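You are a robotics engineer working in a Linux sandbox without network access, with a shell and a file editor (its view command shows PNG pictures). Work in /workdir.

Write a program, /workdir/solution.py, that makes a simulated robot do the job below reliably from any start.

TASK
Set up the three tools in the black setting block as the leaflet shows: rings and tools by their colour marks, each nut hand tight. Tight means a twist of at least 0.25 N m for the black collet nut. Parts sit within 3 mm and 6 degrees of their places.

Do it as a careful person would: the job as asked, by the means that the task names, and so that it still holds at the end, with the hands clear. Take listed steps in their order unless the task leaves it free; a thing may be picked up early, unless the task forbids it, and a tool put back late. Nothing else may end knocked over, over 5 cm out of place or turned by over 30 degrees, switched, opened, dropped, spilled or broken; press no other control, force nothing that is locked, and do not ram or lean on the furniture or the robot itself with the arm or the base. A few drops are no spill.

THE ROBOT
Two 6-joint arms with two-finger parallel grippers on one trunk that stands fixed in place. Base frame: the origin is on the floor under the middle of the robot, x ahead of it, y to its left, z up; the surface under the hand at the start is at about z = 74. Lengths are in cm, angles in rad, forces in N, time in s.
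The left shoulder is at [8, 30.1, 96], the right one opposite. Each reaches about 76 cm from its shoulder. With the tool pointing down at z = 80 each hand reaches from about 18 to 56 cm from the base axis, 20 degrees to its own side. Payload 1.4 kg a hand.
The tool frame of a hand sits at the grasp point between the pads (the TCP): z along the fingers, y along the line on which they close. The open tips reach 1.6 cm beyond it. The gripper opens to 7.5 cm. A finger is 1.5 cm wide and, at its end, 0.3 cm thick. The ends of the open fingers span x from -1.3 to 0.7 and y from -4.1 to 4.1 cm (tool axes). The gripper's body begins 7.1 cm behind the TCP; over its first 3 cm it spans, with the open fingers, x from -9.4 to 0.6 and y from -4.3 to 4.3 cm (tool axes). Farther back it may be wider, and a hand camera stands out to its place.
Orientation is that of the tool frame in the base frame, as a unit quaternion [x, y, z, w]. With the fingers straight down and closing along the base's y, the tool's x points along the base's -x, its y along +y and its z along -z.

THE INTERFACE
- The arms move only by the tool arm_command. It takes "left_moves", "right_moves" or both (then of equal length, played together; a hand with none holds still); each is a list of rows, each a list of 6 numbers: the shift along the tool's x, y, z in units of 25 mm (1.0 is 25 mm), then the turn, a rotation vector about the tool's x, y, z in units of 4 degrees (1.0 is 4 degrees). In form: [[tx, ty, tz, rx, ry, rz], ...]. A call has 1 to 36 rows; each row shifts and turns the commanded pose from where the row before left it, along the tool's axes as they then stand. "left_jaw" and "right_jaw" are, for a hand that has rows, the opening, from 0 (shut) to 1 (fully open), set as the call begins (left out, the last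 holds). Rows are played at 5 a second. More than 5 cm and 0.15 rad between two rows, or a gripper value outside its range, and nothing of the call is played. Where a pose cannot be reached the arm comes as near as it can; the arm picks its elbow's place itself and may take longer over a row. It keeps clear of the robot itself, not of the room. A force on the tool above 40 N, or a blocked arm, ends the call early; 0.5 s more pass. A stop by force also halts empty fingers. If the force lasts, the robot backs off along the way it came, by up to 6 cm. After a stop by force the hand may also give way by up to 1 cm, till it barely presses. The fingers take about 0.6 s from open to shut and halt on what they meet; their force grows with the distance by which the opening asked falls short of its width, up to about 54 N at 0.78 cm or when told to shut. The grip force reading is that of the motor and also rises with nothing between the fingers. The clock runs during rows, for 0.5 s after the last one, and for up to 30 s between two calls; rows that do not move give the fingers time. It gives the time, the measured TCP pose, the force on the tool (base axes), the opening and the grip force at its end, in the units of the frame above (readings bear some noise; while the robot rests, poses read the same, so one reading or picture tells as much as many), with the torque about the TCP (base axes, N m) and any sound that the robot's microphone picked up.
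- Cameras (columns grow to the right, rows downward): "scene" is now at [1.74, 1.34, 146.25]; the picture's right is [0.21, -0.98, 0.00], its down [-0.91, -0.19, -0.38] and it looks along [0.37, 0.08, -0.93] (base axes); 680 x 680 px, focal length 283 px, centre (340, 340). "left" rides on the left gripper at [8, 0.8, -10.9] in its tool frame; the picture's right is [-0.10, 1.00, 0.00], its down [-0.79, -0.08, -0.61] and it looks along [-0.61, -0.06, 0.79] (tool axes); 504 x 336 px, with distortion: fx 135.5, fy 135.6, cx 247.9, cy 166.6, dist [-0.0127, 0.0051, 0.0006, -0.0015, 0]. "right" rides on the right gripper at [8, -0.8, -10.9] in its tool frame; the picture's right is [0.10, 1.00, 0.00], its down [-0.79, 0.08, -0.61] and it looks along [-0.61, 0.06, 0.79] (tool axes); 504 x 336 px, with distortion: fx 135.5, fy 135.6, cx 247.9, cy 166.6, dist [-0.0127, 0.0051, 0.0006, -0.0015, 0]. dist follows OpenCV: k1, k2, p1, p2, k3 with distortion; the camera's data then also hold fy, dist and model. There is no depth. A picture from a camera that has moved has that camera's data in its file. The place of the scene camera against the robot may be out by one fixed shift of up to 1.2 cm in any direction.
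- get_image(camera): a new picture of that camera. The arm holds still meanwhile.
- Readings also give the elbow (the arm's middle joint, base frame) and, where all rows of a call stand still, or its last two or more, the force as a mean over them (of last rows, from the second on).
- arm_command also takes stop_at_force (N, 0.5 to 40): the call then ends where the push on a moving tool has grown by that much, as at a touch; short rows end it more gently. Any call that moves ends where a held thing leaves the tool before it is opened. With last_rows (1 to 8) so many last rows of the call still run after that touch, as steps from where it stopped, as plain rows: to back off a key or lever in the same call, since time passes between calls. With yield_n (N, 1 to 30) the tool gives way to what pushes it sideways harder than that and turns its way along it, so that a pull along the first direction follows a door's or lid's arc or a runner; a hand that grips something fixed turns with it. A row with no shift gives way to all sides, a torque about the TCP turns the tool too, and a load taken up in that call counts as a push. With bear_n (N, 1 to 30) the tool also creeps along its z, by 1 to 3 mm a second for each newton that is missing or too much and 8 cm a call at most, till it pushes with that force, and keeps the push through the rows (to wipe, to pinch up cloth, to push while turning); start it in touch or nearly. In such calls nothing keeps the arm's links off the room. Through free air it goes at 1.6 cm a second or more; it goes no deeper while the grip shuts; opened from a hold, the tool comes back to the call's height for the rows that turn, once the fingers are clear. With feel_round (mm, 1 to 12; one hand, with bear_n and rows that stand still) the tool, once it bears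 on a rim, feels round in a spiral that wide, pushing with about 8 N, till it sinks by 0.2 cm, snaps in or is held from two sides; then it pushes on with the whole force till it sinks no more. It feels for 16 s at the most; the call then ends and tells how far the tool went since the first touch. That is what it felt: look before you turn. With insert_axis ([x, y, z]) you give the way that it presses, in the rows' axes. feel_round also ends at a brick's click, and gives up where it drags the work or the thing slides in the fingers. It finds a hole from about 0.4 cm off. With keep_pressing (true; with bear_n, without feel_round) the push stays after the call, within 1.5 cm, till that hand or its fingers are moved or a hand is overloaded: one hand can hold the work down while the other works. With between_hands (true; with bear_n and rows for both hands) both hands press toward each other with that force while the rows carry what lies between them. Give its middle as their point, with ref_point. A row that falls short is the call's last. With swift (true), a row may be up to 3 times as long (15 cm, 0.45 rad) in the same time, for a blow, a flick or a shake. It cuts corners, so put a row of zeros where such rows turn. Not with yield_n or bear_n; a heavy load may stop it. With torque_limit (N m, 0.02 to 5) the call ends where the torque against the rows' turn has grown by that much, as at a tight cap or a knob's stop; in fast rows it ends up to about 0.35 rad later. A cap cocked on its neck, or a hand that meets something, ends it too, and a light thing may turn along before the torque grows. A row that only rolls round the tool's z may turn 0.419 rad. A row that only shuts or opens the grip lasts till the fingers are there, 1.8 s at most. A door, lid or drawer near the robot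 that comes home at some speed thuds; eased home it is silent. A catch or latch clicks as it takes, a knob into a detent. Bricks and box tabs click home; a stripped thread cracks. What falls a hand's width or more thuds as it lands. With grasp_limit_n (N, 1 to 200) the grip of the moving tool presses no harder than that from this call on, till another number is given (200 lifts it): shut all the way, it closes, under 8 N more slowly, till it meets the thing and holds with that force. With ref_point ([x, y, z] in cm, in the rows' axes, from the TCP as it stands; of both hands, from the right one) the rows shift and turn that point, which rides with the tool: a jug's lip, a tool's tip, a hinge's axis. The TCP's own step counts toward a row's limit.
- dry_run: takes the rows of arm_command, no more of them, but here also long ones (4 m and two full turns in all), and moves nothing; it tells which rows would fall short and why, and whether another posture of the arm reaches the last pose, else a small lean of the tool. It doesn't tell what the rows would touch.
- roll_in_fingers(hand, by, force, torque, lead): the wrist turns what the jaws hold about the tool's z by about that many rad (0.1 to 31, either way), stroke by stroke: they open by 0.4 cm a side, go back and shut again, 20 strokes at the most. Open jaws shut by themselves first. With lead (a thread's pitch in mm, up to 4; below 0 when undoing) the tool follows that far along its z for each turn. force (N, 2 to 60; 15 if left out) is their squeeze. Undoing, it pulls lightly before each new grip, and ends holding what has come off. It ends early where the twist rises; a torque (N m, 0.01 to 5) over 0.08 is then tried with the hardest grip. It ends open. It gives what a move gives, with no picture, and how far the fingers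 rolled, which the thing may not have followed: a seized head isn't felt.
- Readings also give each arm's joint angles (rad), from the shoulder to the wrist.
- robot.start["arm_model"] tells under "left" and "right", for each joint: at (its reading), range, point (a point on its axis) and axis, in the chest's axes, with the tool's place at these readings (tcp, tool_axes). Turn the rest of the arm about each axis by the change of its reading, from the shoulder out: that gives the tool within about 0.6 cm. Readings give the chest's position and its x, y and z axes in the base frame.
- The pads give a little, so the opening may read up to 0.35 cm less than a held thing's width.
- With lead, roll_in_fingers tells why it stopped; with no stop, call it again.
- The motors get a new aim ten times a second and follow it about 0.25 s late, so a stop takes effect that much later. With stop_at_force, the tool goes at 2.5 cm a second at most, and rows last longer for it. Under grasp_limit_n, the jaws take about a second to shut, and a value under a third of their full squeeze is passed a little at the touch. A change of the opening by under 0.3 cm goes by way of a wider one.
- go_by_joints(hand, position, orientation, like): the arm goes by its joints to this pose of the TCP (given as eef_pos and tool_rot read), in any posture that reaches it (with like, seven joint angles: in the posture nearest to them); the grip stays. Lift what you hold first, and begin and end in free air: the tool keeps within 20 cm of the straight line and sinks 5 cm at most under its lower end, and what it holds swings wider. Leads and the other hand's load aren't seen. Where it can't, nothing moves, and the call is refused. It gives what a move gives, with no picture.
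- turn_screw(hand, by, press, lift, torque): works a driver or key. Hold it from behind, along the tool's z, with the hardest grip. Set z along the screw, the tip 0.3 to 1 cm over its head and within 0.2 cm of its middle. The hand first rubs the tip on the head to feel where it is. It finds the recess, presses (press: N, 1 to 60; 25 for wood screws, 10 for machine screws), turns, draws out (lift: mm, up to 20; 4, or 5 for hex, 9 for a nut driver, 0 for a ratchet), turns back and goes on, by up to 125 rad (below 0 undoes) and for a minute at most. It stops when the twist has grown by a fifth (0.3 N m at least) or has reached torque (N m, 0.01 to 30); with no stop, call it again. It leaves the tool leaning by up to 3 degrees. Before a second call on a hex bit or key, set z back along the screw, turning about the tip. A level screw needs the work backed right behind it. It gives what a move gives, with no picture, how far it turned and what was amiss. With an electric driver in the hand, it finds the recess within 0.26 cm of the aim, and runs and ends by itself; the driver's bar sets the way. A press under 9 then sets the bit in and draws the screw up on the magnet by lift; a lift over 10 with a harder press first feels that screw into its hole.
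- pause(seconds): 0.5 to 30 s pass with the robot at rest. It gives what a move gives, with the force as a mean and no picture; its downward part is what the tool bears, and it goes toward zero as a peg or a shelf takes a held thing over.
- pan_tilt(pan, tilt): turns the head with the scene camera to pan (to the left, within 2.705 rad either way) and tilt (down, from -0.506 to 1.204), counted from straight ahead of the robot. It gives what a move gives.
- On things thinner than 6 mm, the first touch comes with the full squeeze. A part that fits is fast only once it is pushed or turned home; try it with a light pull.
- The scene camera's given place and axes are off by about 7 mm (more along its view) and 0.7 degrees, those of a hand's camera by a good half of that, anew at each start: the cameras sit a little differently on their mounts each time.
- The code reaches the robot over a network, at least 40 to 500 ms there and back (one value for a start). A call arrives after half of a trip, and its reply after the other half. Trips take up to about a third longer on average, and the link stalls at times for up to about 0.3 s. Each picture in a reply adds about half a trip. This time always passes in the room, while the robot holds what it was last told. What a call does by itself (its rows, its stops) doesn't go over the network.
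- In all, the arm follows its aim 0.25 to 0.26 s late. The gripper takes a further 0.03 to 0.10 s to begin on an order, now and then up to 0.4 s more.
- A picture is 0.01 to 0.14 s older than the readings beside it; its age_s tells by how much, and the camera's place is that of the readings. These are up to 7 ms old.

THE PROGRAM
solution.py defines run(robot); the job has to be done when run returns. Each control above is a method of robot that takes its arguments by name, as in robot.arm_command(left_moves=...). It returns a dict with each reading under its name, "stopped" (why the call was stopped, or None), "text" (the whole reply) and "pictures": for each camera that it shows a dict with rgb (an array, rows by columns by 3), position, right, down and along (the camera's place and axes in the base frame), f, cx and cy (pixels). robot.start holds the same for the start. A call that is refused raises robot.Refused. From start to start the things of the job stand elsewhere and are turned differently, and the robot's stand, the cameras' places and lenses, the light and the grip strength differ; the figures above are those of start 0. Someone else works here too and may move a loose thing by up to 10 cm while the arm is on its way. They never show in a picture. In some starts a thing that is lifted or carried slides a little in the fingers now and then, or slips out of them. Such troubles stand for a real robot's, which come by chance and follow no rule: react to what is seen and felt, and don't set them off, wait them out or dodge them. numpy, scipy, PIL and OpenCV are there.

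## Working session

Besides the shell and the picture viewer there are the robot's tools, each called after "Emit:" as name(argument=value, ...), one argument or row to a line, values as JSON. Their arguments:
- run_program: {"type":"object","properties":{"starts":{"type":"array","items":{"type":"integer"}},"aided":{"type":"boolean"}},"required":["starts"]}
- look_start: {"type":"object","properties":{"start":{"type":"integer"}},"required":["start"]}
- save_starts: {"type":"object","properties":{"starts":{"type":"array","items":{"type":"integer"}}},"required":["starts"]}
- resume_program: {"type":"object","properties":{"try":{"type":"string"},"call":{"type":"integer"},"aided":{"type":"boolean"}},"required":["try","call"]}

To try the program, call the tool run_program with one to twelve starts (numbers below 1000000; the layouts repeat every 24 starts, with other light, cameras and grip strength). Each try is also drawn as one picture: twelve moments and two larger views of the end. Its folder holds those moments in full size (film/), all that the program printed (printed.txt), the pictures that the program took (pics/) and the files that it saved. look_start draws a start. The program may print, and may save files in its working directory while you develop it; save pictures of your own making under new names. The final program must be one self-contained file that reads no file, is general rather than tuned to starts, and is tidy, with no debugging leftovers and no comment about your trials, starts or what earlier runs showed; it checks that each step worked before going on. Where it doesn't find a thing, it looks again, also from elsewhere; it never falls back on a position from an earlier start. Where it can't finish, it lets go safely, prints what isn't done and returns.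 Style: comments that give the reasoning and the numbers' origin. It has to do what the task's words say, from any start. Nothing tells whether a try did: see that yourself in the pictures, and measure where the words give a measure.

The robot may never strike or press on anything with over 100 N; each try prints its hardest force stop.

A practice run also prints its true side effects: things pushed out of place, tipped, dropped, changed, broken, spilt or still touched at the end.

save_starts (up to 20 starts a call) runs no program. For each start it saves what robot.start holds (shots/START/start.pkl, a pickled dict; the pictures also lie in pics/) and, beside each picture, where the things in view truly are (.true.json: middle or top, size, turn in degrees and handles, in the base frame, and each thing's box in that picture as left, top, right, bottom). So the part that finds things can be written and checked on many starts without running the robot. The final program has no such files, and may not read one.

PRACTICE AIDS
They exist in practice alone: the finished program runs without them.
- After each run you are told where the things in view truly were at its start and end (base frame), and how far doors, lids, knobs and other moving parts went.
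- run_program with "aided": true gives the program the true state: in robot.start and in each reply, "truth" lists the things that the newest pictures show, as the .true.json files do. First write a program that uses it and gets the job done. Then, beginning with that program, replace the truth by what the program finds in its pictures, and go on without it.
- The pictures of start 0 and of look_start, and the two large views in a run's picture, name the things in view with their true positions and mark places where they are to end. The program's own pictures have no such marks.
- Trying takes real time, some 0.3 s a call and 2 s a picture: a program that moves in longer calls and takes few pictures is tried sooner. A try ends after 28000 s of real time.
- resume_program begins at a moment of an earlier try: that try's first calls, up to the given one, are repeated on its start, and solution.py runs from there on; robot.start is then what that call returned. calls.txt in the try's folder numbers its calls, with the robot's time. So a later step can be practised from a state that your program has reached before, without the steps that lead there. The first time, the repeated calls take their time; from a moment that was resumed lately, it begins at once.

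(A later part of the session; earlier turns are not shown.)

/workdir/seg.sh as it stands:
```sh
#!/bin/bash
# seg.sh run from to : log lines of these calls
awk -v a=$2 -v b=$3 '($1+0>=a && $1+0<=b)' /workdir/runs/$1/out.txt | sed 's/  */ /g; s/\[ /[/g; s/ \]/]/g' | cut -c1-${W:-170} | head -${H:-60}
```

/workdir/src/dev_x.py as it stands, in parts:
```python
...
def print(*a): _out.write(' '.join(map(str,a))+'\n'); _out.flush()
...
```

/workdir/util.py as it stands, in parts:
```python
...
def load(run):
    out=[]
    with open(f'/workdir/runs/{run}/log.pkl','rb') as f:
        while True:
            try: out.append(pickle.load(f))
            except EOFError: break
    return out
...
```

```bash
cd /workdir; H=70 W=200 ./seg.sh 026_start123 114 168; ls runs/026_start123 | head -20; cat src/dev_x.py | head -90
```

```text
 115 226.6 PUT true-est [-0.1 0. 0.01] tilt 0/0 dyaw 2
 116 226.6 standing collet chuck dz -0.10 score 0.55
 116 226.6 FETCH collet chuck [38.03 1.96 76.9] left lean 40 head -1 cost 3.1 -> [34. 11.] NOTE toppled skew 0 slant 50 goal up 1.0
 119 234.9 seen score 1.12 moved [-0.67 -0.07 0.] true-est [0.72 0.11 -0.3] tilt 90/90 dyaw 90
 120 237.1 at grasp [-0.09 0.09 -0.07]
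 122 241.7 lifted op 6.22 true-est [0.42 -0.02 -0.48] tilt 89/89 dyaw 89
 126 252.6 inhand score 0.59 d [-0.25 -0.42 -0.4] swing -5.8 true-est [0.21 0.58 -0.21] tilt 1/6 dyaw 90
 129 257.2 inhand score 0.51 d [0. 0. 0.02] swing 0.1 true-est [0.24 0.54 -0.14] tilt 6/0 dyaw 89
 130 260.4 down cmd -0.10 foot [-0.01 0.04 0.29] F [-1.3 4. -3.] true-est [0.23 0.57 -0.08] tilt 5/0 dyaw -90
 133 264.6 PUT true-est [0.5 1. 0.01] tilt 0/0 dyaw -90
 133 264.6 FETCH collet chuck [34. 11. 74.] right lean 18 head 10 cost 0.1 -> green 
 139 285.1 seen score 1.05 moved [-0.23 0.83 0.] true-est [0.73 0.17 0.01] tilt 0/0 dyaw -81
 140 287.6 at grasp [0.1 0.21 0.25]
 141 289.6 crept 1 [-0.01 -0.11 -0.18]
 143 294.2 lifted op 3.91 true-est [0.69 -0.12 -0.13] tilt 1/1 dyaw -81
 146 298.2 WITHDRAW head pan, tilt: [0.002, 1.0] [('bare collet chuck', [18.8, -120.7, 2.7], 90)]
 149 306.2 locate share 0.90 [-0.95 0.64 1.51] [0.09 0.03 -0.59]
 167 328.5 SURVEY origin [52.4 -5.8 74.] lacking [] lying [('collet chuck', array([63.23, 53.09, 76.9]))] cpu 51 mem 361
 167 328.5 WITHDRAW head pan, tilt: [0.002, 1.0] []
calls.txt
ck_116.pkl
ck_129.pkl
ck_133.pkl
ck_146.pkl
ck_167.pkl
ck_188.pkl
ck_209.pkl
ck_23.pkl
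ck_230.pkl
ck_251.pkl
ck_272.pkl
ck_293.pkl
ck_314.pkl
ck_335.pkl
ck_34.pkl
ck_342.pkl
ck_363.pkl
ck_384.pkl
ck_405.pkl

# ---- development only
import traceback as _tb, time as _time, resource as _res
np.set_printoptions(precision=2,suppress=True,linewidth=200)
_out=open('out.txt','w'); _print=print
def print(*a): _out.write(' '.join(map(str,a))+'\n'); _out.flush()
def _snap(o): return np.array([49.5+5*round((o[0]-49.5)/5),3.9+5*round((o[1]-3.9)/5),74.])
_NAMES={'collet chuck':'bare collet chuck','collet nut':'black collet nut',**{c+' ring':c+' marker ring' for c in COLOURS}}
_J=None
def _truth(shape,T):
    off=_snap(_J.bench.origin)-_J.bench.origin; c=apply(T,shape.height/2*EZ)+off
    L=[t for t in (_J.robot.truth or []) if t['name']==_NAMES.get(shape.name,shape.name)]
    if not L: return 'no truth'
    t=min(L,key=lambda t:np.linalg.norm(t['centre']-c))
    return 'true-est %s tilt %s/%.0f'%(t['centre']-c,t['tilt'],np.degrees(np.arccos(np.clip(T[2,2],-1,1))))+(' dyaw %.0f'%((t['yaw']-np.degrees(np.arctan2(T[1,0],T[0,0]))+90)%180-90) if shape is CHUCK else '')
def _say(*a): print('%4d %6.1f'%(_J.robot.n,_J.reply['time']),*a)
def _wrap(owner,name,before=None,after=None):
    f=getattr(owner,name) if owner else globals()[name]
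    def g(*a,**k):
        if before: before(*a,**k)
        r=f(*a,**k)
        if after: after(r,*a,**k)
        return r
    setattr(owner,name,g) if owner else globals().__setitem__(name,g)
_in=[]
def _ck(job):
    _pk.dump(dict(arms=job.arms,bench=job.bench,shapes=SHAPES),_Slim(open('ck_%d.pkl'%job.robot.n,'wb')))
def _state(job): return dict(arms=[dict(vars(a),part=job.bench.parts.index(a.part) if a.part else None) for a in job.arms],origin=job.bench.origin,fixed=job.bench.fixed.astype('f2'),clutter=job.bench.clutter.astype('f2'),first=job.bench.first_clutter.astype('f2'),parts=[dict(vars(p),shape=p.shape.name) for p in job.bench.parts])
def _ck(job):
    import gzip
    with gzip.open('ck_%d.pkl'%job.robot.n,'wb') as f: _pk.dump(_state(job),f)
def restore(robot,run,n):
    import gzip
    d=_pk.load(gzip.open('/workdir/runs/%s/ck_%d.pkl'%(run,n))); job=Job.__new__(Job); job.robot=robot; job.reply=robot.start
    job.bench=Bench(d['origin']); job.bench.fixed,job.bench.clutter=d['fixed'].astype('f4'),d['clutter'].astype('f4'); job.bench.first_clutter=d.get('first',d['clutter']).astype('f4')
    for v in d['parts']:
        p=Part(None,None); vars(p).update(v); p.shape=next(s for s in SHAPES if s.name==v['shape']); job.bench.parts.append(p)
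    job.arms=[]
    for v in d['arms']:
        a=Arm.__new__(Arm); a.failed=[]; vars(a).update(v); a.part=None if v['part'] is None else job.bench.parts[v['part']]; job.arms.append(a)
    globals()['_J']=job; return job
def _init(r,job,robot): globals()['_J']=job
_wrap(Job,'__init__',after=_init)
def _f0(job,m):
    _ck(job); _in[:]=['fetch']; G=m.grip()
    _say('FETCH',m.part.shape.name,m.part.T[:3,3],m.arm.hand,'lean %.0f head %.0f cost %.1f ->'%(np.degrees(np.arccos(-G[2,2])),np.degrees(np.arctan2(-G[0,1],G[1,1])),m.cost),m.place or m.goal[:2,3],'' if m.part.T[2,2]>.7 else 'NOTE toppled skew %.0f slant %.0f goal up %.1f'%(np.degrees(m.skew),np.degrees(np.arccos(-m.grasp[2,2])),m.goal[2,2]))
def _f1(r,job,m):
    _in[:]=[]; _say('  lifted' if r else '  replan','op %.2f'%m.arm.opening,_truth(m.part.shape,m.arm.true()@m.arm.hold) if r else '')
_wrap(Job,'fetch',_f0,_f1)
_wrap(None,'settled',after=lambda r,shape,T,shots,doubt:_in==['fetch'] and _say('  seen score %.2f moved'%r[1],r[0][:3,3]-T[:3,3],_truth(shape,r[0])))
_wrap(None,'in_hand',after=lambda r,shape,T,hold,shot:_say('  inhand score %.2f d'%r[1],difference(T@r[0],T@hold)[3:],'swing %.1f'%np.degrees(difference(r[0],hold)[1]),_truth(shape,T@r[0])))
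_wrap(Job,'lower',lambda job,arm,goal,place:(_ck(job),_in.__setitem__(slice(None),['lower',goal])),lambda r,*a:(_in.clear(),r or _say('  NOTE lower failed')))
def _g1(r,job,arm,*goals,**k):
    if _in[:1]==['lower'] and k.get('step')==.6:
        T=arm.true()@arm.hold; _say('    down cmd %.2f foot'%((goals[-1]@arm.hold)[2,3]-_in[1][2,3]),T[:3,3]-_in[1][:3,3],'F',np.array(job.reply[arm.hand+'_wrist_force']),_truth(arm.part.shape,T))
    if _in==['fetch'] and len(goals)==2: _say('    at grasp',difference(arm.true(),goals[-1])[3:])
_wrap(Job,'go',after=_g1)
_n=[0]
_wrap(Job,'creep',lambda job,*a:_n.__setitem__(0,job.robot.n),lambda r,job,arm,T,tol=9:tol<9 and _say('    crept %d'%(job.robot.n-_n[0]),difference(arm.true(),T)[3:]))
def _p1(r,job,arm,shape):
    p=_in.pop(); _say('  PUT',_truth(p.shape,p.T)) if p else _say('  NOTE inverted, opening %.2f'%job._op)
_wrap(Job,'let_go',lambda job,arm,shape:(_in.__setitem__(slice(None),[arm.part]),setattr(job,'_op',arm.opening)),_p1)
_wrap(None,'standing',after=lambda r,shape,seat,shots:(len(shots)==1 or r[1]>.15) and _say('  standing' if len(shots)==1 else '  NOTE standing',shape.name,'dz %.2f score %.2f'%r))
def _pl(r,job,routes,jaw=None,free=True,**k):
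    job.robot.note(arms={a.hand:dict(way=a.way,q=a.q,T=a.true(),hold=a.hold,held=a.part and a.part.shape.name,theta=a.theta,bias=a.bias,play=a.play,wanted=a.wanted,aim=a.aim) for a in routes},origin=job.bench and job.bench.origin,free=free)
    t=job.reply['text']; x=[l for l in t.split('\n') if l and not l.startswith(('stops so','time','left_','right_','chest','head','left joints','right joints'))]
    if x: _say('  ##',' | '.join(x))
    if _in==['tighten'] and not free:
        a=list(routes)[0]; _say('    turn Mz %.2f op %.2f head %.0f F'%(job.reply[a.hand+'_ft_torque'][2],a.opening,np.degrees(np.arctan2(-a.true()[0,1],a.true()[1,1]))),np.array(job.reply[a.hand+'_wrist_force']),_truth(NUT,raised(a.true(),-1.9)))
_wrap(Job,'play',after=_pl)
_wrap(Job,'tighten',lambda job,nut:(_ck(job),_in.__setitem__(slice(None),['tighten']),_say('TIGHTEN',nut.place)),lambda r,job,nut:(_in.clear(),_say('  TIGHT after %.0f'%np.degrees(nut.turned),_truth(NUT,nut.T))))
_wrap(None,'best_stroke',after=lambda r,*a:_say('  stroke',r[0].hand,np.degrees(r[1:])))
_wrap(Job,'withdraw',lambda job:(_in.clear(),_ck(job) if job.bench and job.bench.fixed is not None else 0,_say('WITHDRAW',job.reply['text'].split('\n')[-1][:100],[(t['name'],t['centre'],t['tilt']) for t in (job.robot.truth or []) if t.get('tilt',0)>8])))
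def _s1(r,job,*a):
    B=job.bench; _say('SURVEY origin',B.origin,'lacking',[s.name for s in SHAPES if B.lacking(s)],'lying',[(p.shape.name,p.T[:3,3]) for p in B.parts if p.T[2,2]<.9],'cpu %.0f mem %d'%(_time.process_time(),_res.getrusage(0).ru_maxrss/1000))
_wrap(Job,'survey',after=_s1)
def _l1(shot,job,arm): job.robot.note(parts=[(p.shape.name,p.T,p.place) for p in job.bench.parts],C=shot.C,T=arm.true(),hand=arm.hand,opening=arm.opening,origin=job.bench.origin,hold=arm.hold if arm.part else None,held=arm.part.shape.name if arm.part else None)
_wrap(Job,'look',after=_l1)
_wrap(Job,'locate',after=lambda r,job,shot,prior:(r[2]<.5 or np.linalg.norm(r[0][3:])>.5 and len(job.bench.parts)) and _say('    locate share %.2f'%r[2],r[0][3:],np.degrees(r[0][:3])))
_run=run
def run(robot):
    try: _run(Rec(robot))
    except Exception: print(_tb.format_exc()); _print('CRASH'); return
    _say('END cpu %.0f mem %d'%(_time.process_time(),_res.getrusage(0).ru_maxrss/1000)); _print('ended')
```

```bash
cd /workdir; cat src/g_rig.py; cat src/c_arm.py
```

```text
# ---------------------------------------------------------------------------------------------
# Moving and looking

def hand_pose(hand, x, y, z, heading, lean):
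    """A tool pose, given for the left hand in cm and degrees and mirrored for the right."""
    return pose(attitude(np.radians(heading) * SIDE[hand], np.radians(lean)), (x, y * SIDE[hand], z))


FACING_WALL, PARKED = (46, 48, 114, 25, 72), (38, 62, 112, 45, 60)
# Six views of its half of the bench for each hand, high enough to clear the tallest tool. The right hand takes
# each row of three in reverse, so that the hands stay 58 cm apart.
VIEWS = (((34, 52, 100, 30, 8), (32, 30, 100, 0, 8), (34, 10, 100, -30, 8)),
         ((52, 8, 100, -15, 27), (56, 30, 100, 0, 27), (52, 50, 100, 10, 27)))
PRELOAD = np.array([0.007, 0.012, 0.012, 0.012, 0.01, 0.01])           # rad; about the joints' play


class Rig:
    def __init__(self, robot):
        self.robot, self.reply = robot, robot.start
        self.arms = [Arm(hand, robot.start) for hand in HANDS]
        self.bench = None

    def take(self, reply):
        self.reply = reply
        for arm in self.arms:
            arm.read(reply)

    def play(self, routes, jaw=None, free=True, **options):
        """Play routes of joint readings, keyed by arm. In free air the joints' friction is learnt anew.
        A stop is trouble, unless a torque limit asks for it and the nut holds or slips in the fingers."""
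        routes = {arm: list(route) for arm, route in routes.items()}
        while any(routes.values()):
            paths = {arm: arm.commands(route) for arm, route in routes.items()}
            for arm, path in paths.items():
                poses = np.array(path + path[-1:] * (max(map(len, paths.values())) - len(path)))
                steps, arm.aim = inv(poses[:-1]) @ poses[1:], poses[-1]
                options[arm.hand + "_moves"] = np.c_[steps[:, :3, 3] / 2.5, np.degrees(rotvec(steps[:, :3, :3])) / 4].tolist()
                if jaw is not None:
                    options[arm.hand + "_jaw"] = float(np.clip(jaw / OPEN, 0, 1))
            try:
                self.take(self.robot.arm_command(**options))
                stopped = next((key for key in self.reply if "out of reach" in key), self.reply["stopped"])
            except self.robot.Refused as refusal:
                stopped = "refused: %s" % refusal
            if stopped and "torque_limit" in options and ("torque" in stopped or "left the tool" in stopped):
                for arm in self.arms:                                   # both are now told to stay as they stand
                    arm.aim, arm.wanted, arm.exerted = reading(self.reply, arm.hand), arm.q, np.zeros(3)
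                return
            if stopped:
                self.regain()
                raise Trouble(stopped)
        for arm in routes if free else ():
            if np.linalg.norm(difference(arm.true(arm.wanted), arm.true())[3:]) > 3.0:      # it trails by 1.5 cm at most
                self.regain()
                raise Trouble("the %s hand has met something" % arm.hand)
            arm.feel_friction()

    def by_joints(self, arm, T):
        """Command a pose in one move. Tells whether the robot took the order."""
        try:
            self.take(self.robot.go_by_joints(
                hand=arm.hand, position=T[:3, 3].tolist(), like=np.insert(arm.q, 2, 0).tolist(),
                orientation=Rotation.from_matrix(T[:3, :3]).as_quat().tolist()))
        except self.robot.Refused:
            return False
        arm.aim = T
        return True

    def regain(self):
        """Rows count from the pose last commanded, and after a stop that is known only roughly. Sending each
        arm to where it stands, or failing that a little out and up, makes it known again."""
        for arm in self.arms:
            arm.force = arm.exerted = arm.force * (arm.opening > 0.3)
            arm.aim, arm.wanted = reading(self.reply, arm.hand), arm.q
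            any(self.by_joints(arm, T) for T in shifted(arm.target(0.0), np.outer((0, 3), EX + EZ)))
            arm.wanted = arm.q

    def wait(self, arm, rows, **options):
        self.play({arm: [arm.wanted] * rows}, free=False, **options)

    def go(self, arm, *goals, step=1.5, **options):
        """Straight on through the goals (true poses), slowing down at the last."""
        poses = [arm.true(arm.wanted)]
        for T in goals:
            poses += between(poses[-1], T, step, 0.085)
        d = difference(poses[-2], poses[-1])
        self.play({arm: arm.route(poses[1:-1] + [nudged(poses[-1], d * share) for share in (0.35, 0.08, 0.0)])}, **options)

    def lift(self, arm, T):
        """A short way up to T. An arm that ends a call of rows 0.21 rad behind its command counts as blocked,
        and far out it trails that much when it has lifted a chuck. There it goes by its joints."""
        q = arm.route([T])[0]
        if np.abs(arm.stretch(q, arm.force)).sum() < 0.14 or T[2, 3] < arm.true()[2, 3]:
            return self.go(arm, T, step=1.0, free=False)
        arm.way, arm.wanted, arm.exerted = np.sign(q - arm.wanted), q, arm.force
        stopped = self.reply["stopped"] if self.by_joints(arm, arm.target(arm.way)) else "the lift was refused"
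        if stopped:
            self.regain()
            raise Trouble(stopped)

    def creep(self, arm, T, tolerance=np.inf):
        """Come to T with each joint arriving from the side from which it will go on downward. That way
        the friction acts alike each time, and the tool comes to rest within about 0.6 mm."""
        way = np.where(arm.joints(raised(T, -2)) < arm.joints(T), -1.0, 1.0)
        for _ in range(4):
            q = arm.route([T])[0]
            self.play({arm: [q - share * way * PRELOAD for share in (1, 1, 0.9, 0.55, 0.25, 0.07, 0)]})
            if np.linalg.norm(difference(T, arm.true())[3:] * (1, 1, 0.5)) < tolerance:
                break

    def swing(self, *poses):
        """Both arms at once, high over the bench."""
        goals = {arm: drawn_in(arm, hand_pose(arm.hand, *T)) for arm, T in zip(self.arms, poses)}
        self.play({arm: paced(arm, [arm.wanted, q]) for arm, q in goals.items() if q is not None}, OPEN)

    def travel(self, arm, T, jaw=None):
        """To a pose by a clear way, with the other arm parked."""
        other = self.arms[arm is self.arms[0]]
        if np.linalg.norm(T[:3, 3] - hand_pose(arm.hand, *PARKED)[:3, 3]) > 1:
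            self.park(other)
        balls = hand_balls(arm.hand, max(arm.opening, jaw or 0))
        if arm.part:
            skin = apply(arm.hold, arm.part.shape.skin[::len(arm.part.shape.skin) // 100 + 1])
            balls = np.vstack([balls, np.c_[skin, np.full(len(skin), 0.1)]])
        self.play({arm: find_way(arm, arm.route([T])[0], self.bench.space([arm.part]), balls)}, jaw)

    def park(self, arm):
        T = hand_pose(arm.hand, *PARKED)
        if np.linalg.norm(arm.true()[:3, 3] - T[:3, 3]) > 5:
            self.travel(arm, T)

    def picture(self, camera):
        return Shot(self.robot.get_image(camera=camera)["pictures"][camera])

    def locate(self, shot, prior):
        """Fit a picture to the bench, leaving out what the parts hide. See `fit_camera`."""
        clear = shot.clear
        shot.hide(apply(part.T, part.shape.skin[::5]) for part in self.bench.parts)
        fit = fit_camera(shot, self.bench.outline(shot.C[:3, 3]), shot.C, prior)
        shot.clear = clear
        return fit

    def look(self, arm):
        """A picture by this hand's camera. The arm learns from it where it truly is."""
        shot = self.picture(arm.hand)
        shot.C, prior = arm.camera()
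        shot.hide(apply(arm.true(), P) for P in hand_pieces(arm.opening))
        shot.balance()
        if arm.part:
            arm.part.T = arm.true() @ arm.hold
        x, covariance, share = self.locate(shot, prior)
        if share > 0.35:
            # The arm's own belief went into the fit; take it out again, or it would count twice.
            wide = np.linalg.inv(np.linalg.inv(covariance) - 0.96 * np.linalg.inv(prior))
            arm.learn(nudged(shot.C, wide @ np.linalg.solve(covariance, x)), wide)
            shot.C = arm.camera()[0]
        return shot

    def begin(self):
        """Find the block, and measure how each hand's camera sits by the dark fingers against the plain wall."""
        self.swing(FACING_WALL, FACING_WALL)
        for arm in self.arms:
            shot = self.picture(arm.hand)
            shot.image /= np.median(shot.image)
            prior = np.diag([0.005] * 3 + [0.45] * 3) ** 2
            arm.mount = nudged(arm.mount, fit_camera(shot, hand_outline(arm.hand, arm.opening), arm.mount, prior)[0])
        self.robot.pan_tilt(pan=0.0, tilt=1.0)

    def survey(self, variant=0):
        """Look the whole bench over, from raised hands. Each variant moves the hands' views by a few cm."""
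        scene = self.picture("scene")
        scene.balance()
        self.bench = self.bench or Bench(find_block(scene))
        scene.C = nudged(scene.C, self.locate(scene, np.diag([0.015] * 3 + [1.5] * 3) ** 2)[0])
        shots, shift = [scene], ((0, 0, 0, 0, 0), (5, -6, -2, -10, 8), (-2, 5, -2, 10, 0))[variant % 3]
        for row in VIEWS:
            for left, right in zip(row, row[::-1]):
                self.swing(np.add(left, shift), np.add(right, shift))
                shots += [self.look(arm) for arm in self.arms]
        self.bench.take_in(shots)


# ---------------------------------------------------------------------------------------------
# The hands

OPEN = 7.5
# Edges of the left hand as its camera sees them (the right hand is the mirror image), triangulated at
# several openings: which finger (0: the motor behind them), two ends, the way out along y, points.
# A finger's y counts outward from its pad.
HAND_EDGES = ((-1, (0.58, 0.28, 1.20), (0.56, 0.60, -0.51), 1, 6), (-1, (0.59, 0.63, -1.07), (0.59, 2.17, -4.73), 1, 14),
              (1, (0.56, 0.31, 1.22), (0.57, 0.61, -0.48), 1, 6), (1, (0.57, 0.67, -1.06), (0.57, 1.83, -3.84), 1, 10),
              (-1, (-1.18, 0.0, 0.84), (-3.73, 0.12, -2.12), -1, 14), (1, (-1.15, 0.0, 0.84), (-3.64, 0.14, -2.02), -1, 14),
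              (0, (-3.70, 2.65, -10.06), (-3.76, 2.72, -13.51), 1, 8), (0, (-3.76, -2.75, -10.09), (-3.73, -2.75, -13.52), -1, 8))
# A finger's sections from the tip back: z, how far it reaches along -x, its thickness. Its front is at x = 0.6.
FINGER = ((1.6, 0.9, 0.3), (0.4, 1.55, 0.45), (-0.8, 2.6, 0.7), (-2.0, 3.65, 1.1), (-3.3, 4.8, 1.65),
          (-4.6, 9.4, 2.2), (-6.0, 9.4, 2.9))


def hand_outline(hand, opening):
    outline = Outline()
    for finger, a, b, out, n in HAND_EDGES:
        mirror, slide = np.array([1, (finger or 1) * SIDE[hand], 1]), abs(finger) * opening / 2 * EY
        outline.line((a + slide) * mirror, (b + slide) * mirror, n, out * EY * mirror, DARK)
    return outline


def hand_pieces(opening):
    """Corners of the convex pieces of a hand that its own camera sees, in tool axes."""
    pieces = [np.array([(x, s * (opening / 2 + y), z) for z, back, thick in FINGER[k:k + 2]
                        for x in (0.6, -back) for y in (0, thick)])
              for s in (1, -1) for k in range(len(FINGER) - 1)]
    for (x0, x1), half, (z0, z1) in (((-1.0, 0.6), 4.0, (-7.1, -5.8)), ((-9.4, 0.0), 4.4, (-8.5, -7.0)),
                                     ((-7.0, -2.5), 2.8, (-15.5, -8.5))):
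        pieces.append(np.array([(x, y, z) for x in (x0, x1) for y in (-half, half) for z in (z0, z1)]))
    return pieces


def hand_balls(hand, opening):
    """Balls (x, y, z, radius) that enclose a hand and its wrist. Those behind the fingers are 0.5 cm oversize."""
    z, back, thick = np.array(FINGER)[::-1].T
    balls = [(9.0, 0.8 * SIDE[hand], -12.2, 2.5), (-CRANK, 0, -12.0, 4.3), (-CRANK, 0, -HAND, 5.5), (-CRANK, 0, -20.0, 5.5)]
    balls += [(x, 0, -12.5, 1.7) for x in (1.0, 3.5, 6.0)]
    balls += [(x, y, -7.4, 2.1) for x in (-8.0, -CRANK, -0.8) for y in (-3, 0, 3)]
    for level in np.arange(1.35, -6.0, -0.7):
        reach, radius = np.interp(level, z, back), max(np.interp(level, z, thick) / 2, 0.25)
        balls += [(x, s * (opening / 2 + radius), level, radius) for s in (1, -1)
                  for x in np.linspace(0.6 - radius, radius - reach, int(reach / (radius + 0.6)) + 2)]
    return np.array(balls)


# ---------------------------------------------------------------------------------------------
# What an arm's readings truly mean

# Unknowns of one arm and their spread: six joint offsets, the backlash of six joints, and a turn and
# shift each of the shoulder and of the tool. The shoulder's shift takes up the scene camera's error too.
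ARM_SPREAD = np.r_[[0.035] * 6, [0.002] * 6, [0.02] * 3, [1.5] * 3, [0.01] * 3, [0.2] * 3]
# What these leave unexplained is about 0.2 degrees and 0.7 mm at the tool, and changes with the posture.
LOCAL_SPREAD = np.r_[[0.0035] * 3, [0.07] * 3]
# Friction lets each joint rest this far behind its command (rad), measured by stepping to and fro.
PLAY = np.radians([0.25, 0.75, 0.7, 0.5, 0.45, 0.4])
STIFFNESS = np.array([80.0, 80.0, 80.0, 10.0, 10.0, 10.0])             # N m per rad, from the sag under a chuck


def lever(point):
    """Carries a small turn and shift (see `nudged`) to a place that lies `point` away."""
    A = np.eye(6)
    A[3:, :3] = np.cross(np.eye(3), point).T
    return A


def between(A, B, step, turn):
    """Poses on the straight way from A (left out) to B."""
    d = difference(B, A)
    n = int(max(np.linalg.norm(d[3:]) / step, np.linalg.norm(d[:3]) / turn)) + 1
    return [nudged(A, d * k / n) for k in range(1, n + 1)]


def reading(reply, hand):
    return pose(Rotation.from_quat(reply[hand + "_tool_rot"]).as_matrix(), reply[hand + "_eef_pos"])


class Arm:
    def __init__(self, hand, start):
        self.hand = hand
        self.shoulder = pose(p=SHOULDER[hand])
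        self.aim = reading(start, hand)
        self.mount = inv(self.aim) @ Shot(start["pictures"][hand]).C
        self.theta, self.covariance = np.zeros(24), np.diag(ARM_SPREAD ** 2)
        self.sightings = []
        self.way = np.zeros(6)                # -1 to 1: the way each joint last moved
        self.bias, self.play = np.zeros(6), PLAY.copy()
        self.force, self.exerted = np.zeros(3), np.zeros(3)             # asked of the hand, and so far ramped up
        self.part, self.hold = None, None     # what the hand holds, and its pose in tool axes
        self.widths = None                    # the least and the most that it can measure between the pads
        self.taken = None                     # the pose and place that it came from, and the tool's pose there
        self.failed = []                      # tool poses at which a grasp has come to nothing
        self.read(start)
        self.wanted, self.local, self.local_q = self.q, np.zeros(6), self.q

    def read(self, reply):
        self.q = np.delete(reply[self.hand + "_joint angles"], 2)       # the third reading is always zero
        self.opening = reply[self.hand + "_opening"]

    def holds(self, margin):
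        return self.widths[0] - margin < self.opening < self.widths[1] + margin

    def stretch(self, q, force):
        """How far each joint's spring is stretched when the hand exerts this force."""
        points, axes, T = chain(self.hand, q)
        return np.cross(axes, T[:3, 3] - points) @ force / 100 / STIFFNESS

    def target(self, way):
        """The pose to command for the wanted readings. Each joint is led by its sag, by its play in this way,
        and by the stretch that gives the force asked of the hand."""
        lead = self.bias + self.play * way + self.stretch(self.wanted, self.exerted)
        return forward(self.hand, np.clip(self.wanted + lead, Q_LOW, Q_HIGH))

    def commands(self, route):
        """Commanded poses, from the present one on, for as much of a route as one call holds. That much is
        taken off the route."""
        poses = [self.aim]
        while route and len(poses) < 33:
            self.way = np.clip(self.way + (route[0] - self.wanted) / 0.0015, -1, 1)
            self.exerted = self.exerted + np.clip(self.force - self.exerted, -2.0, 2.0)    # 2 N a row is gentle
            self.wanted = route.pop(0)
            poses += between(poses[-1], self.target(self.way), 4.8, 0.145)      # just within a row's limits
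        return poses

    def route(self, poses):
        """The readings for a list of true poses."""
        route, way, last = [], self.way, self.wanted
        for T in poses:
            q = self.joints(T, way)
            if not (np.all(q > Q_LOW) and np.all(q < Q_HIGH)):
                raise Trouble("a pose lies beyond the %s arm's reach" % self.hand)
            way = np.clip(way + (q - last) / 0.0015, -1, 1)
            last = self.joints(T, way)
            route.append(q if np.isnan(last).any() else last)
            last = route[-1]
        return route

    def feel_friction(self):
        """After a move in free air, put what each joint fell short down to its sag and its play."""
        short = (self.wanted - self.q) * (np.abs(self.way) > 0.99)
        self.bias = np.clip(self.bias + 0.75 * short, -0.045, 0.045)
        self.play = np.clip(self.play + 0.15 * short * self.way, 0.4 * PLAY, 2 * PLAY)
        self.wanted = self.q

    def ends(self, theta):
        base = self.shoulder @ pose(rot(theta[12:15]), theta[15:18]) @ inv(self.shoulder)
        return base, pose(rot(theta[18:21]), theta[21:24])

    def model(self, q, way, theta):
        """The tool's true pose by the model, and how it changes with the unknowns."""
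        points, axes, T = chain(self.hand, q + theta[:6] + theta[6:12] * way)
        base, tool = self.ends(theta)
        T, points, axes = base @ T @ tool, apply(base, points), axes @ base[:3, :3].T
        joints = np.hstack([axes, np.cross(axes, T[:3, 3] - points)]).T
        return T, np.hstack([joints, joints * way, lever(T[:3, 3] - points[0]), np.kron(np.eye(2), T[:3, :3])])

    def local_at(self, q):
        """The last picture's leftover error holds for postures within about 0.4 rad of its own."""
        return self.local * np.exp(-np.sum((q - self.local_q) ** 2) / 0.4 ** 2)

    def true(self, q=None):
        q = self.q if q is None else q
        return nudged(self.model(q, self.way, self.theta)[0], self.local_at(q))

    def roughly(self, q):
        """True poses for a stack of readings, to within 2 mm."""
        base, tool = self.ends(self.theta)
        return base @ forward(self.hand, q + self.theta[:6]) @ tool

    def joints(self, T, way=0.0):
        """The readings at which the tool truly stands at T; NaN beyond the arm's length."""
        base, tool = self.ends(self.theta)
        offsets = self.theta[:6] + self.theta[6:12] * way
        q = inverse(self.hand, inv(base) @ T @ inv(tool)) - offsets
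        if T.ndim == 2 and not np.isnan(q).any():
            q = inverse(self.hand, inv(base) @ nudged(T, -self.local_at(q)) @ inv(tool)) - offsets
        return q

    def camera(self):
        """The belief about the camera's pose, and its covariance."""
        J, T = self.model(self.q, self.way, self.theta)[1], self.true()
        A = lever(T[:3, :3] @ self.mount[:3, 3])
        return T @ self.mount, A @ (J @ self.covariance @ J.T + np.diag((1.5 * LOCAL_SPREAD) ** 2)) @ A.T

    def learn(self, C, covariance):
        """Take in a measured camera pose, and fit the unknowns anew to all that has been measured."""
        T = C @ inv(self.mount)
        A = lever(T[:3, 3] - C[:3, 3])
        local = np.diag(LOCAL_SPREAD ** 2)
        self.sightings = self.sightings[:8] + self.sightings[8:][-50:]  # the first ones span the whole bench
        self.sightings.append((self.q, self.way.copy(), T, np.linalg.inv(A @ covariance @ A.T + local)))
        for _ in range(2):
            H, g = np.diag(ARM_SPREAD ** -2.0), -self.theta / ARM_SPREAD ** 2
            for k, (q, way, seen, information) in enumerate(self.sightings):
                predicted, J = self.model(q, way, self.theta)
                r = difference(seen, predicted)
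                weight = 1 / (1 + r @ information @ r / 30) if len(self.sightings) > 8 else 1.0
                H += weight * J.T @ information @ J
                g += weight * J.T @ information @ r
            self.covariance = np.linalg.inv(H)
            self.theta = self.theta + self.covariance @ g
        left_over = difference(T, self.model(self.q, self.way, self.theta)[0])
        self.local, self.local_q = local @ self.sightings[-1][3] @ left_over, self.q
```

```bash
cd /workdir; sed -n 140,150p runs/026_start123/calls.txt | cut -c1-300; cat lib.py | head -40; ls runs/026_start123/film
```

```text
140 287.6 s arm_command
141 289.6 s arm_command
142 292.1 s arm_command
143 294.2 s arm_command
144 296.6 s arm_command
145 297.4 s go_by_joints
146 298.2 s go_by_joints
147 299.4 s arm_command
148 306.2 s arm_command
149 306.3 s get_image
150 312.0 s arm_command
from util import *
for _f in sorted(glob.glob('/workdir/src/[b-h]_*.py')): exec(compile(open(_f).read(),_f,'exec'))
def pic(s):
    d=dict(s); d['rgb']=s['bgr'][...,::-1]; return d
def mkshot(s): return Shot(pic(s))
def view(sh,Z=3): return cv2.resize(gam(np.clip(sh.image[...,::-1]*110,0,255)),None,fx=Z,fy=Z,interpolation=cv2.INTER_CUBIC)
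def show(sh,o,C=None,Z=3,col=(255,0,255),im=None):
    if im is None: im=view(sh,Z)
    uv,n,ok=o.drawn(sh,C); t=n[:,::-1]*[-1,1]*.6
    for u,t in zip(uv[ok],t[ok]): draw(im,np.array([u-t,u+t]),Z,col)
    return im
def truth_of(st):
    T={}
    for c in('scene','left','right'):
        d=json.load(open(f'/workdir/shots/{st%24}/pics/000_{c}.true.json'))
        for t in (d if isinstance(d,list) else d['things']): T[(t['name'],tuple(t['centre']))]=t
    return list(T.values())
def snap(o): return np.array([49.5+5*round((o[0]-49.5)/5),3.9+5*round((o[1]-3.9)/5),74.])
def cal(st):
    L=pickle.load(open(f'/workdir/tmp/cal{st}.pkl','rb'))
    for sh in L[1:]: sh.image=sh.image.astype('f4'); sh.materials=None
    return L[0],L[1:]
def sideview(sh,c,R=5,z0=-2.5,z1=13,K=28):
    d=np.r_[np.array(c[:2])-sh.C[:2,3],0]; d/=np.linalg.norm(d); t=np.cross(d,EZ)
    u,z=np.meshgrid(np.arange(-R,R,1/K),np.arange(z1,z0,-1/K)); P=np.r_[c[:2],74]+u[...,None]*t+z[...,None]*EZ
    uv=sh.project(P).astype('f4'); im=gam(np.clip(cv2.remap(sh.image,uv,None,cv2.INTER_CUBIC)[...,::-1]*110,0,255))
    return np.ascontiguousarray(im),t
def recal(run,upto=10**9):
    """calibrated shots of a logged run (re-fitted offline)"""
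    S=shots(run); start=dict(load(run)[0][3]); start['pictures']={s['cam']:pic(s) for s in S[:3]}
    sc=mkshot(S[3]); sc.balance(); origin=snap(find_block(sc)); arms={h:Arm(h,start) for h in HANDS}; out=[]
    for s in S[4:6]:
        a=arms[s['cam']]; a.read(s['last']); sh=mkshot(s); sh.image/=np.median(sh.image)
        a.mount=nudged(a.mount,fit_camera(sh,hand_outline(a.hand,a.opening),a.mount,np.diag([.005]*3+[.45]*3)**2)[0])
    for s in S[6:]:
        if s['cam']=='scene' or s['n']>upto: continue
        a=arms[s['cam']]; q0=a.q; a.read(s['last']); a.way=np.clip(a.way+(a.q-q0)/.002,-1,1)
        sh=mkshot(s); sh.C,prior=a.camera(); hide(sh,[apply(a.true(),P) for P in hand_pieces(a.opening)]); sh.balance()
        x,cov,share=fit_camera(sh,bench_outline(origin,sh.C[:3,3]),sh.C,prior)
        wide=np.linalg.inv(np.linalg.inv(cov)-.96*np.linalg.inv(prior)); a.learn(nudged(sh.C,wide@np.linalg.solve(cov,x)),wide); sh.C=a.camera()[0]
00_0s.png
01_42s.png
02_76s.png
03_154s.png
04_219s.png
05_306s.png
06_403s.png
07_540s.png
08_644s.png
09_753s.png
10_847s.png
11_896s.png
```

```bash
cd /workdir; cat > t53.py <<'E'
from lib import *
L=load('026_start123')
for n,name,k,r in L:
    if 140<=n<=147 and name!='note':
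        print(n,name,{a:(len(b) if isinstance(b,list) and a.endswith('moves') else b) for a,b in k.items() if a not in('like','orientation')})
        print('   ',r['right_eef_pos'],r['right_opening'],r['right_grip_force'],r['right_wrist_force'],r['stopped'],[l for l in r['text'].split('\n') if 'sound' in l or 'hear' in l])
        if 'right_moves' in k and n==144: print(np.round(k['right_moves'],2)[:12])
        print('   ',[(t['name'],t['centre'],t['tilt']) for t in r.get('truth',[]) if 'chuck' in t['name']])
E
python3 t53.py; python3 -c "
from PIL import Image
a=Image.open('runs/026_start123/film/04_219s.png');print(a.size)"
```

```text
140 arm_command {'right_moves': 8}
    [36.0, 11.57, 82.55] 5.98 0.0 [0.2, -0.2, 1.7] None []
    [('bare collet chuck', [54.4, -6.1, 79.9], 0), ('bare collet chuck', [54.4, 3.9, 79.9], 0), ('bare collet chuck', [36.6, 11.7, 78.9], 0)]
141 arm_command {'right_moves': 7}
    [35.89, 11.27, 82.09] 5.98 0.1 [-0.7, -0.7, 2.3] None []
    [('bare collet chuck', [54.4, -6.1, 79.9], 0), ('bare collet chuck', [54.4, 3.9, 79.9], 0), ('bare collet chuck', [36.6, 11.7, 78.9], 0)]
142 arm_command {'grasp_limit_n': 200, 'right_moves': 8, 'right_jaw': 0.0}
    [35.96, 11.4, 82.11] 3.91 60.0 [-0.7, 0.0, 1.6] None []
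    [('bare collet chuck', [54.4, -6.1, 79.9], 0), ('bare collet chuck', [54.4, 3.9, 79.9], 0), ('bare collet chuck', [36.6, 11.6, 78.9], 1)]
143 arm_command {'right_moves': 8}
    [35.64, 10.98, 86.33] 3.91 59.7 [-2.0, -3.3, -8.9] None []
    [('bare collet chuck', [54.4, -6.1, 79.9], 0), ('bare collet chuck', [54.4, 3.9, 79.9], 0), ('bare collet chuck', [36.2, 11.0, 83.0], 1)]
144 arm_command {'right_moves': 21}
    [39.12, 5.66, 96.97] 0.0 46.3 [0.2, 0.6, -0.2] stopped in row 9 (right hand): the held thing left the tool; the commanded pose is now the measured one ['heard: thud, thud']
[[-0.21  0.   -0.52 -0.23 -0.22  0.08]
 [-0.05 -0.12 -0.35  0.    0.01 -0.01]
 [-0.08 -0.24 -0.65  0.01  0.01 -0.02]
 [-0.11 -0.37 -0.77 -0.14  0.19 -0.13]
 [-0.25 -0.54 -0.56 -0.04  0.09 -0.3 ]
 [-0.42 -0.71 -0.19 -0.1   0.15 -0.56]
 [-0.68 -0.79  0.13 -0.3  -0.05 -0.72]
 [-0.47 -1.03  0.31 -0.15  0.22 -0.87]
 [-0.38 -1.09  0.27 -0.18  0.17 -0.87]
 [-0.28 -1.14  0.24 -0.21  0.11 -0.86]
 [-0.17 -1.17  0.2  -0.22  0.05 -0.86]
 [-0.11 -1.2   0.13 -0.22 -0.08 -0.86]]
    [('bare collet chuck', [54.4, -6.1, 79.9], 0), ('bare collet chuck', [54.4, 3.9, 79.9], 0), ('bare collet chuck', [-1.7, -82.1, 3.3], 103)]
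145 go_by_joints {'hand': 'left', 'position': [39.84177700182902, 61.80345909892332, 112.99936122832725]}
    [39.01, 5.74, 96.95] 0.0 45.7 [-1.5, -1.7, -1.4] None []
    [('bare collet chuck', [54.4, -6.1, 79.9], 0), ('bare collet chuck', [54.4, 3.9, 79.9], 0), ('bare collet chuck', [13.3, -116.4, 3.3], 108)]
146 go_by_joints {'hand': 'right', 'position': [39.0263134446575, 5.653742987004502, 96.99650272001483]}
    [39.09, 5.67, 96.96] 0.0 46.7 [0.7, 1.8, 1.1] None []
    [('bare collet chuck', [54.4, -6.1, 79.9], 0), ('bare collet chuck', [54.4, 3.9, 79.9], 0), ('bare collet chuck', [18.8, -120.7, 2.7], 90)]
147 arm_command {'right_moves': 3, 'right_jaw': 0.26666666666666666}
    [39.04, 5.6, 96.42] 2.01 0.1 [-1.2, -0.8, -0.3] None []
    [('bare collet chuck', [54.4, -6.1, 79.9], 0), ('bare collet chuck', [54.4, 3.9, 79.9], 0), ('bare collet chuck', [18.7, -120.6, 2.6], 90)]
(640, 400)
```

```bash
cd /workdir; cat > t53.py <<'E'
from lib import *
import os
for run in sorted(os.listdir('runs')):
    if run<'013' or not os.path.exists(f'runs/{run}/log.pkl'): continue
    try: L=[x for x in load(run) if x[1]!='note']
    except Exception as e: continue
    nl=0
    for i,(n,name,k,r) in enumerate(L):
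        if name=='arm_command' and k.get('grasp_limit_n') and (k.get('left_jaw')==0 or k.get('right_jaw')==0): nl+=1
        if r.get('stopped') and 'left the tool' in r['stopped'] and 'torque_limit' not in k:
            h='left' if 'left hand' in r['stopped'] or 'left_moves' in k else 'right'
            p=L[i-1][3]; j=i-1
            while j>0 and not L[j][2].get('grasp_limit_n'): j-=1
            tp=np.array(p[h+'_eef_pos']); 
            tr=p.get('truth') or []
            t0=min(tr,key=lambda t:np.linalg.norm(np.array(t['centre'])-tp)) if tr else None
            print(run,n,'grasp#',nl,r['stopped'][:18],'rows',len(k.get(h+'_moves',[])),'dt since grasp %.1f'%(r['time']-L[j][3]['time']),'z grasp',L[j][3][h+'_eef_pos'][2],'from',p[h+'_eef_pos'],'to',r[h+'_eef_pos'],'op',p[h+'_opening'],r[h+'_opening'],'F',p[h+'_grip_force'],[l for l in r['text'].split('\n') if 'heard' in l])
            if t0:
                for q in (r,L[min(i+3,len(L)-1)][3]):
                    print('      ',[(t['centre'],t['tilt']) for t in q.get('truth',[]) if t['name']==t0['name'] and not any(np.linalg.norm(np.array(t['centre'])-u['centre'])<.3 for u in tr if u is not t0)],t0['name'],t0['centre'])
E
python3 t53.py
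```

```text
014_start32 23 grasp# 1 stopped in row 6 ( rows 6 dt since grasp 3.6 z grasp 82.09 from [34.4, -12.58, 82.23] to [36.51, -11.46, 88.35] op 3.94 0.0 F 58.5 []
       [([34.1, -13.3, 78.9], 0)] bare collet chuck [34.8, -13.0, 78.9]
       [([34.1, -13.3, 78.9], 0)] bare collet chuck [34.8, -13.0, 78.9]
014_start32 50 grasp# 2 stopped in row 7 ( rows 7 dt since grasp 6.2 z grasp 77.94 from [40.16, -40.08, 82.13] to [40.3, -39.85, 94.84] op 2.42 0.0 F 16.1 ['heard: thud']
       [([40.2, -40.0, 75.7], 0)] spring collet [40.4, -39.8, 79.8]
       [([40.2, -40.0, 75.7], 0)] spring collet [40.4, -39.8, 79.8]
023_start77 32 grasp# 1 stopped in row 7 ( rows 7 dt since grasp 2.2 z grasp 81.35 from [60.77, 7.74, 81.35] to [60.95, 7.74, 86.12] op 2.41 0.0 F 35.2 []
       [([63.6, 6.8, 75.0], 84)] countersink [61.0, 7.5, 78.3]
       [([63.6, 6.8, 75.0], 84)] countersink [61.0, 7.5, 78.3]
023_start79 30 grasp# 1 stopped in row 8 ( rows 8 dt since grasp 2.8 z grasp 82.38 from [56.03, 30.0, 82.38] to [57.95, 30.3, 90.84] op 3.93 0.0 F 51.9 []
       [([46.8, 30.2, 77.1], 90)] bare collet chuck [56.2, 30.4, 78.9]
       [([46.8, 30.2, 77.1], 90)] bare collet chuck [56.2, 30.4, 78.9]
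026_start123 144 grasp# 5 stopped in row 9 ( rows 21 dt since grasp 4.5 z grasp 82.11 from [35.64, 10.98, 86.33] to [39.12, 5.66, 96.97] op 3.91 0.0 F 59.7 ['heard: thud, thud']
       [([-1.7, -82.1, 3.3], 103)] bare collet chuck [36.2, 11.0, 83.0]
       [([18.7, -120.6, 2.6], 90)] bare collet chuck [36.2, 11.0, 83.0]
026_start128 62 grasp# 2 stopped in row 9 ( rows 24 dt since grasp 5.0 z grasp 82.64 from [56.9, 33.01, 86.77] to [58.99, 25.51, 93.33] op 3.97 0.0 F 59.0 []
       [([47.8, 30.0, 77.1], 90)] bare collet chuck [57.0, 33.1, 82.7]
       [([47.8, 30.0, 77.1], 90)] bare collet chuck [57.0, 33.1, 82.7]
```

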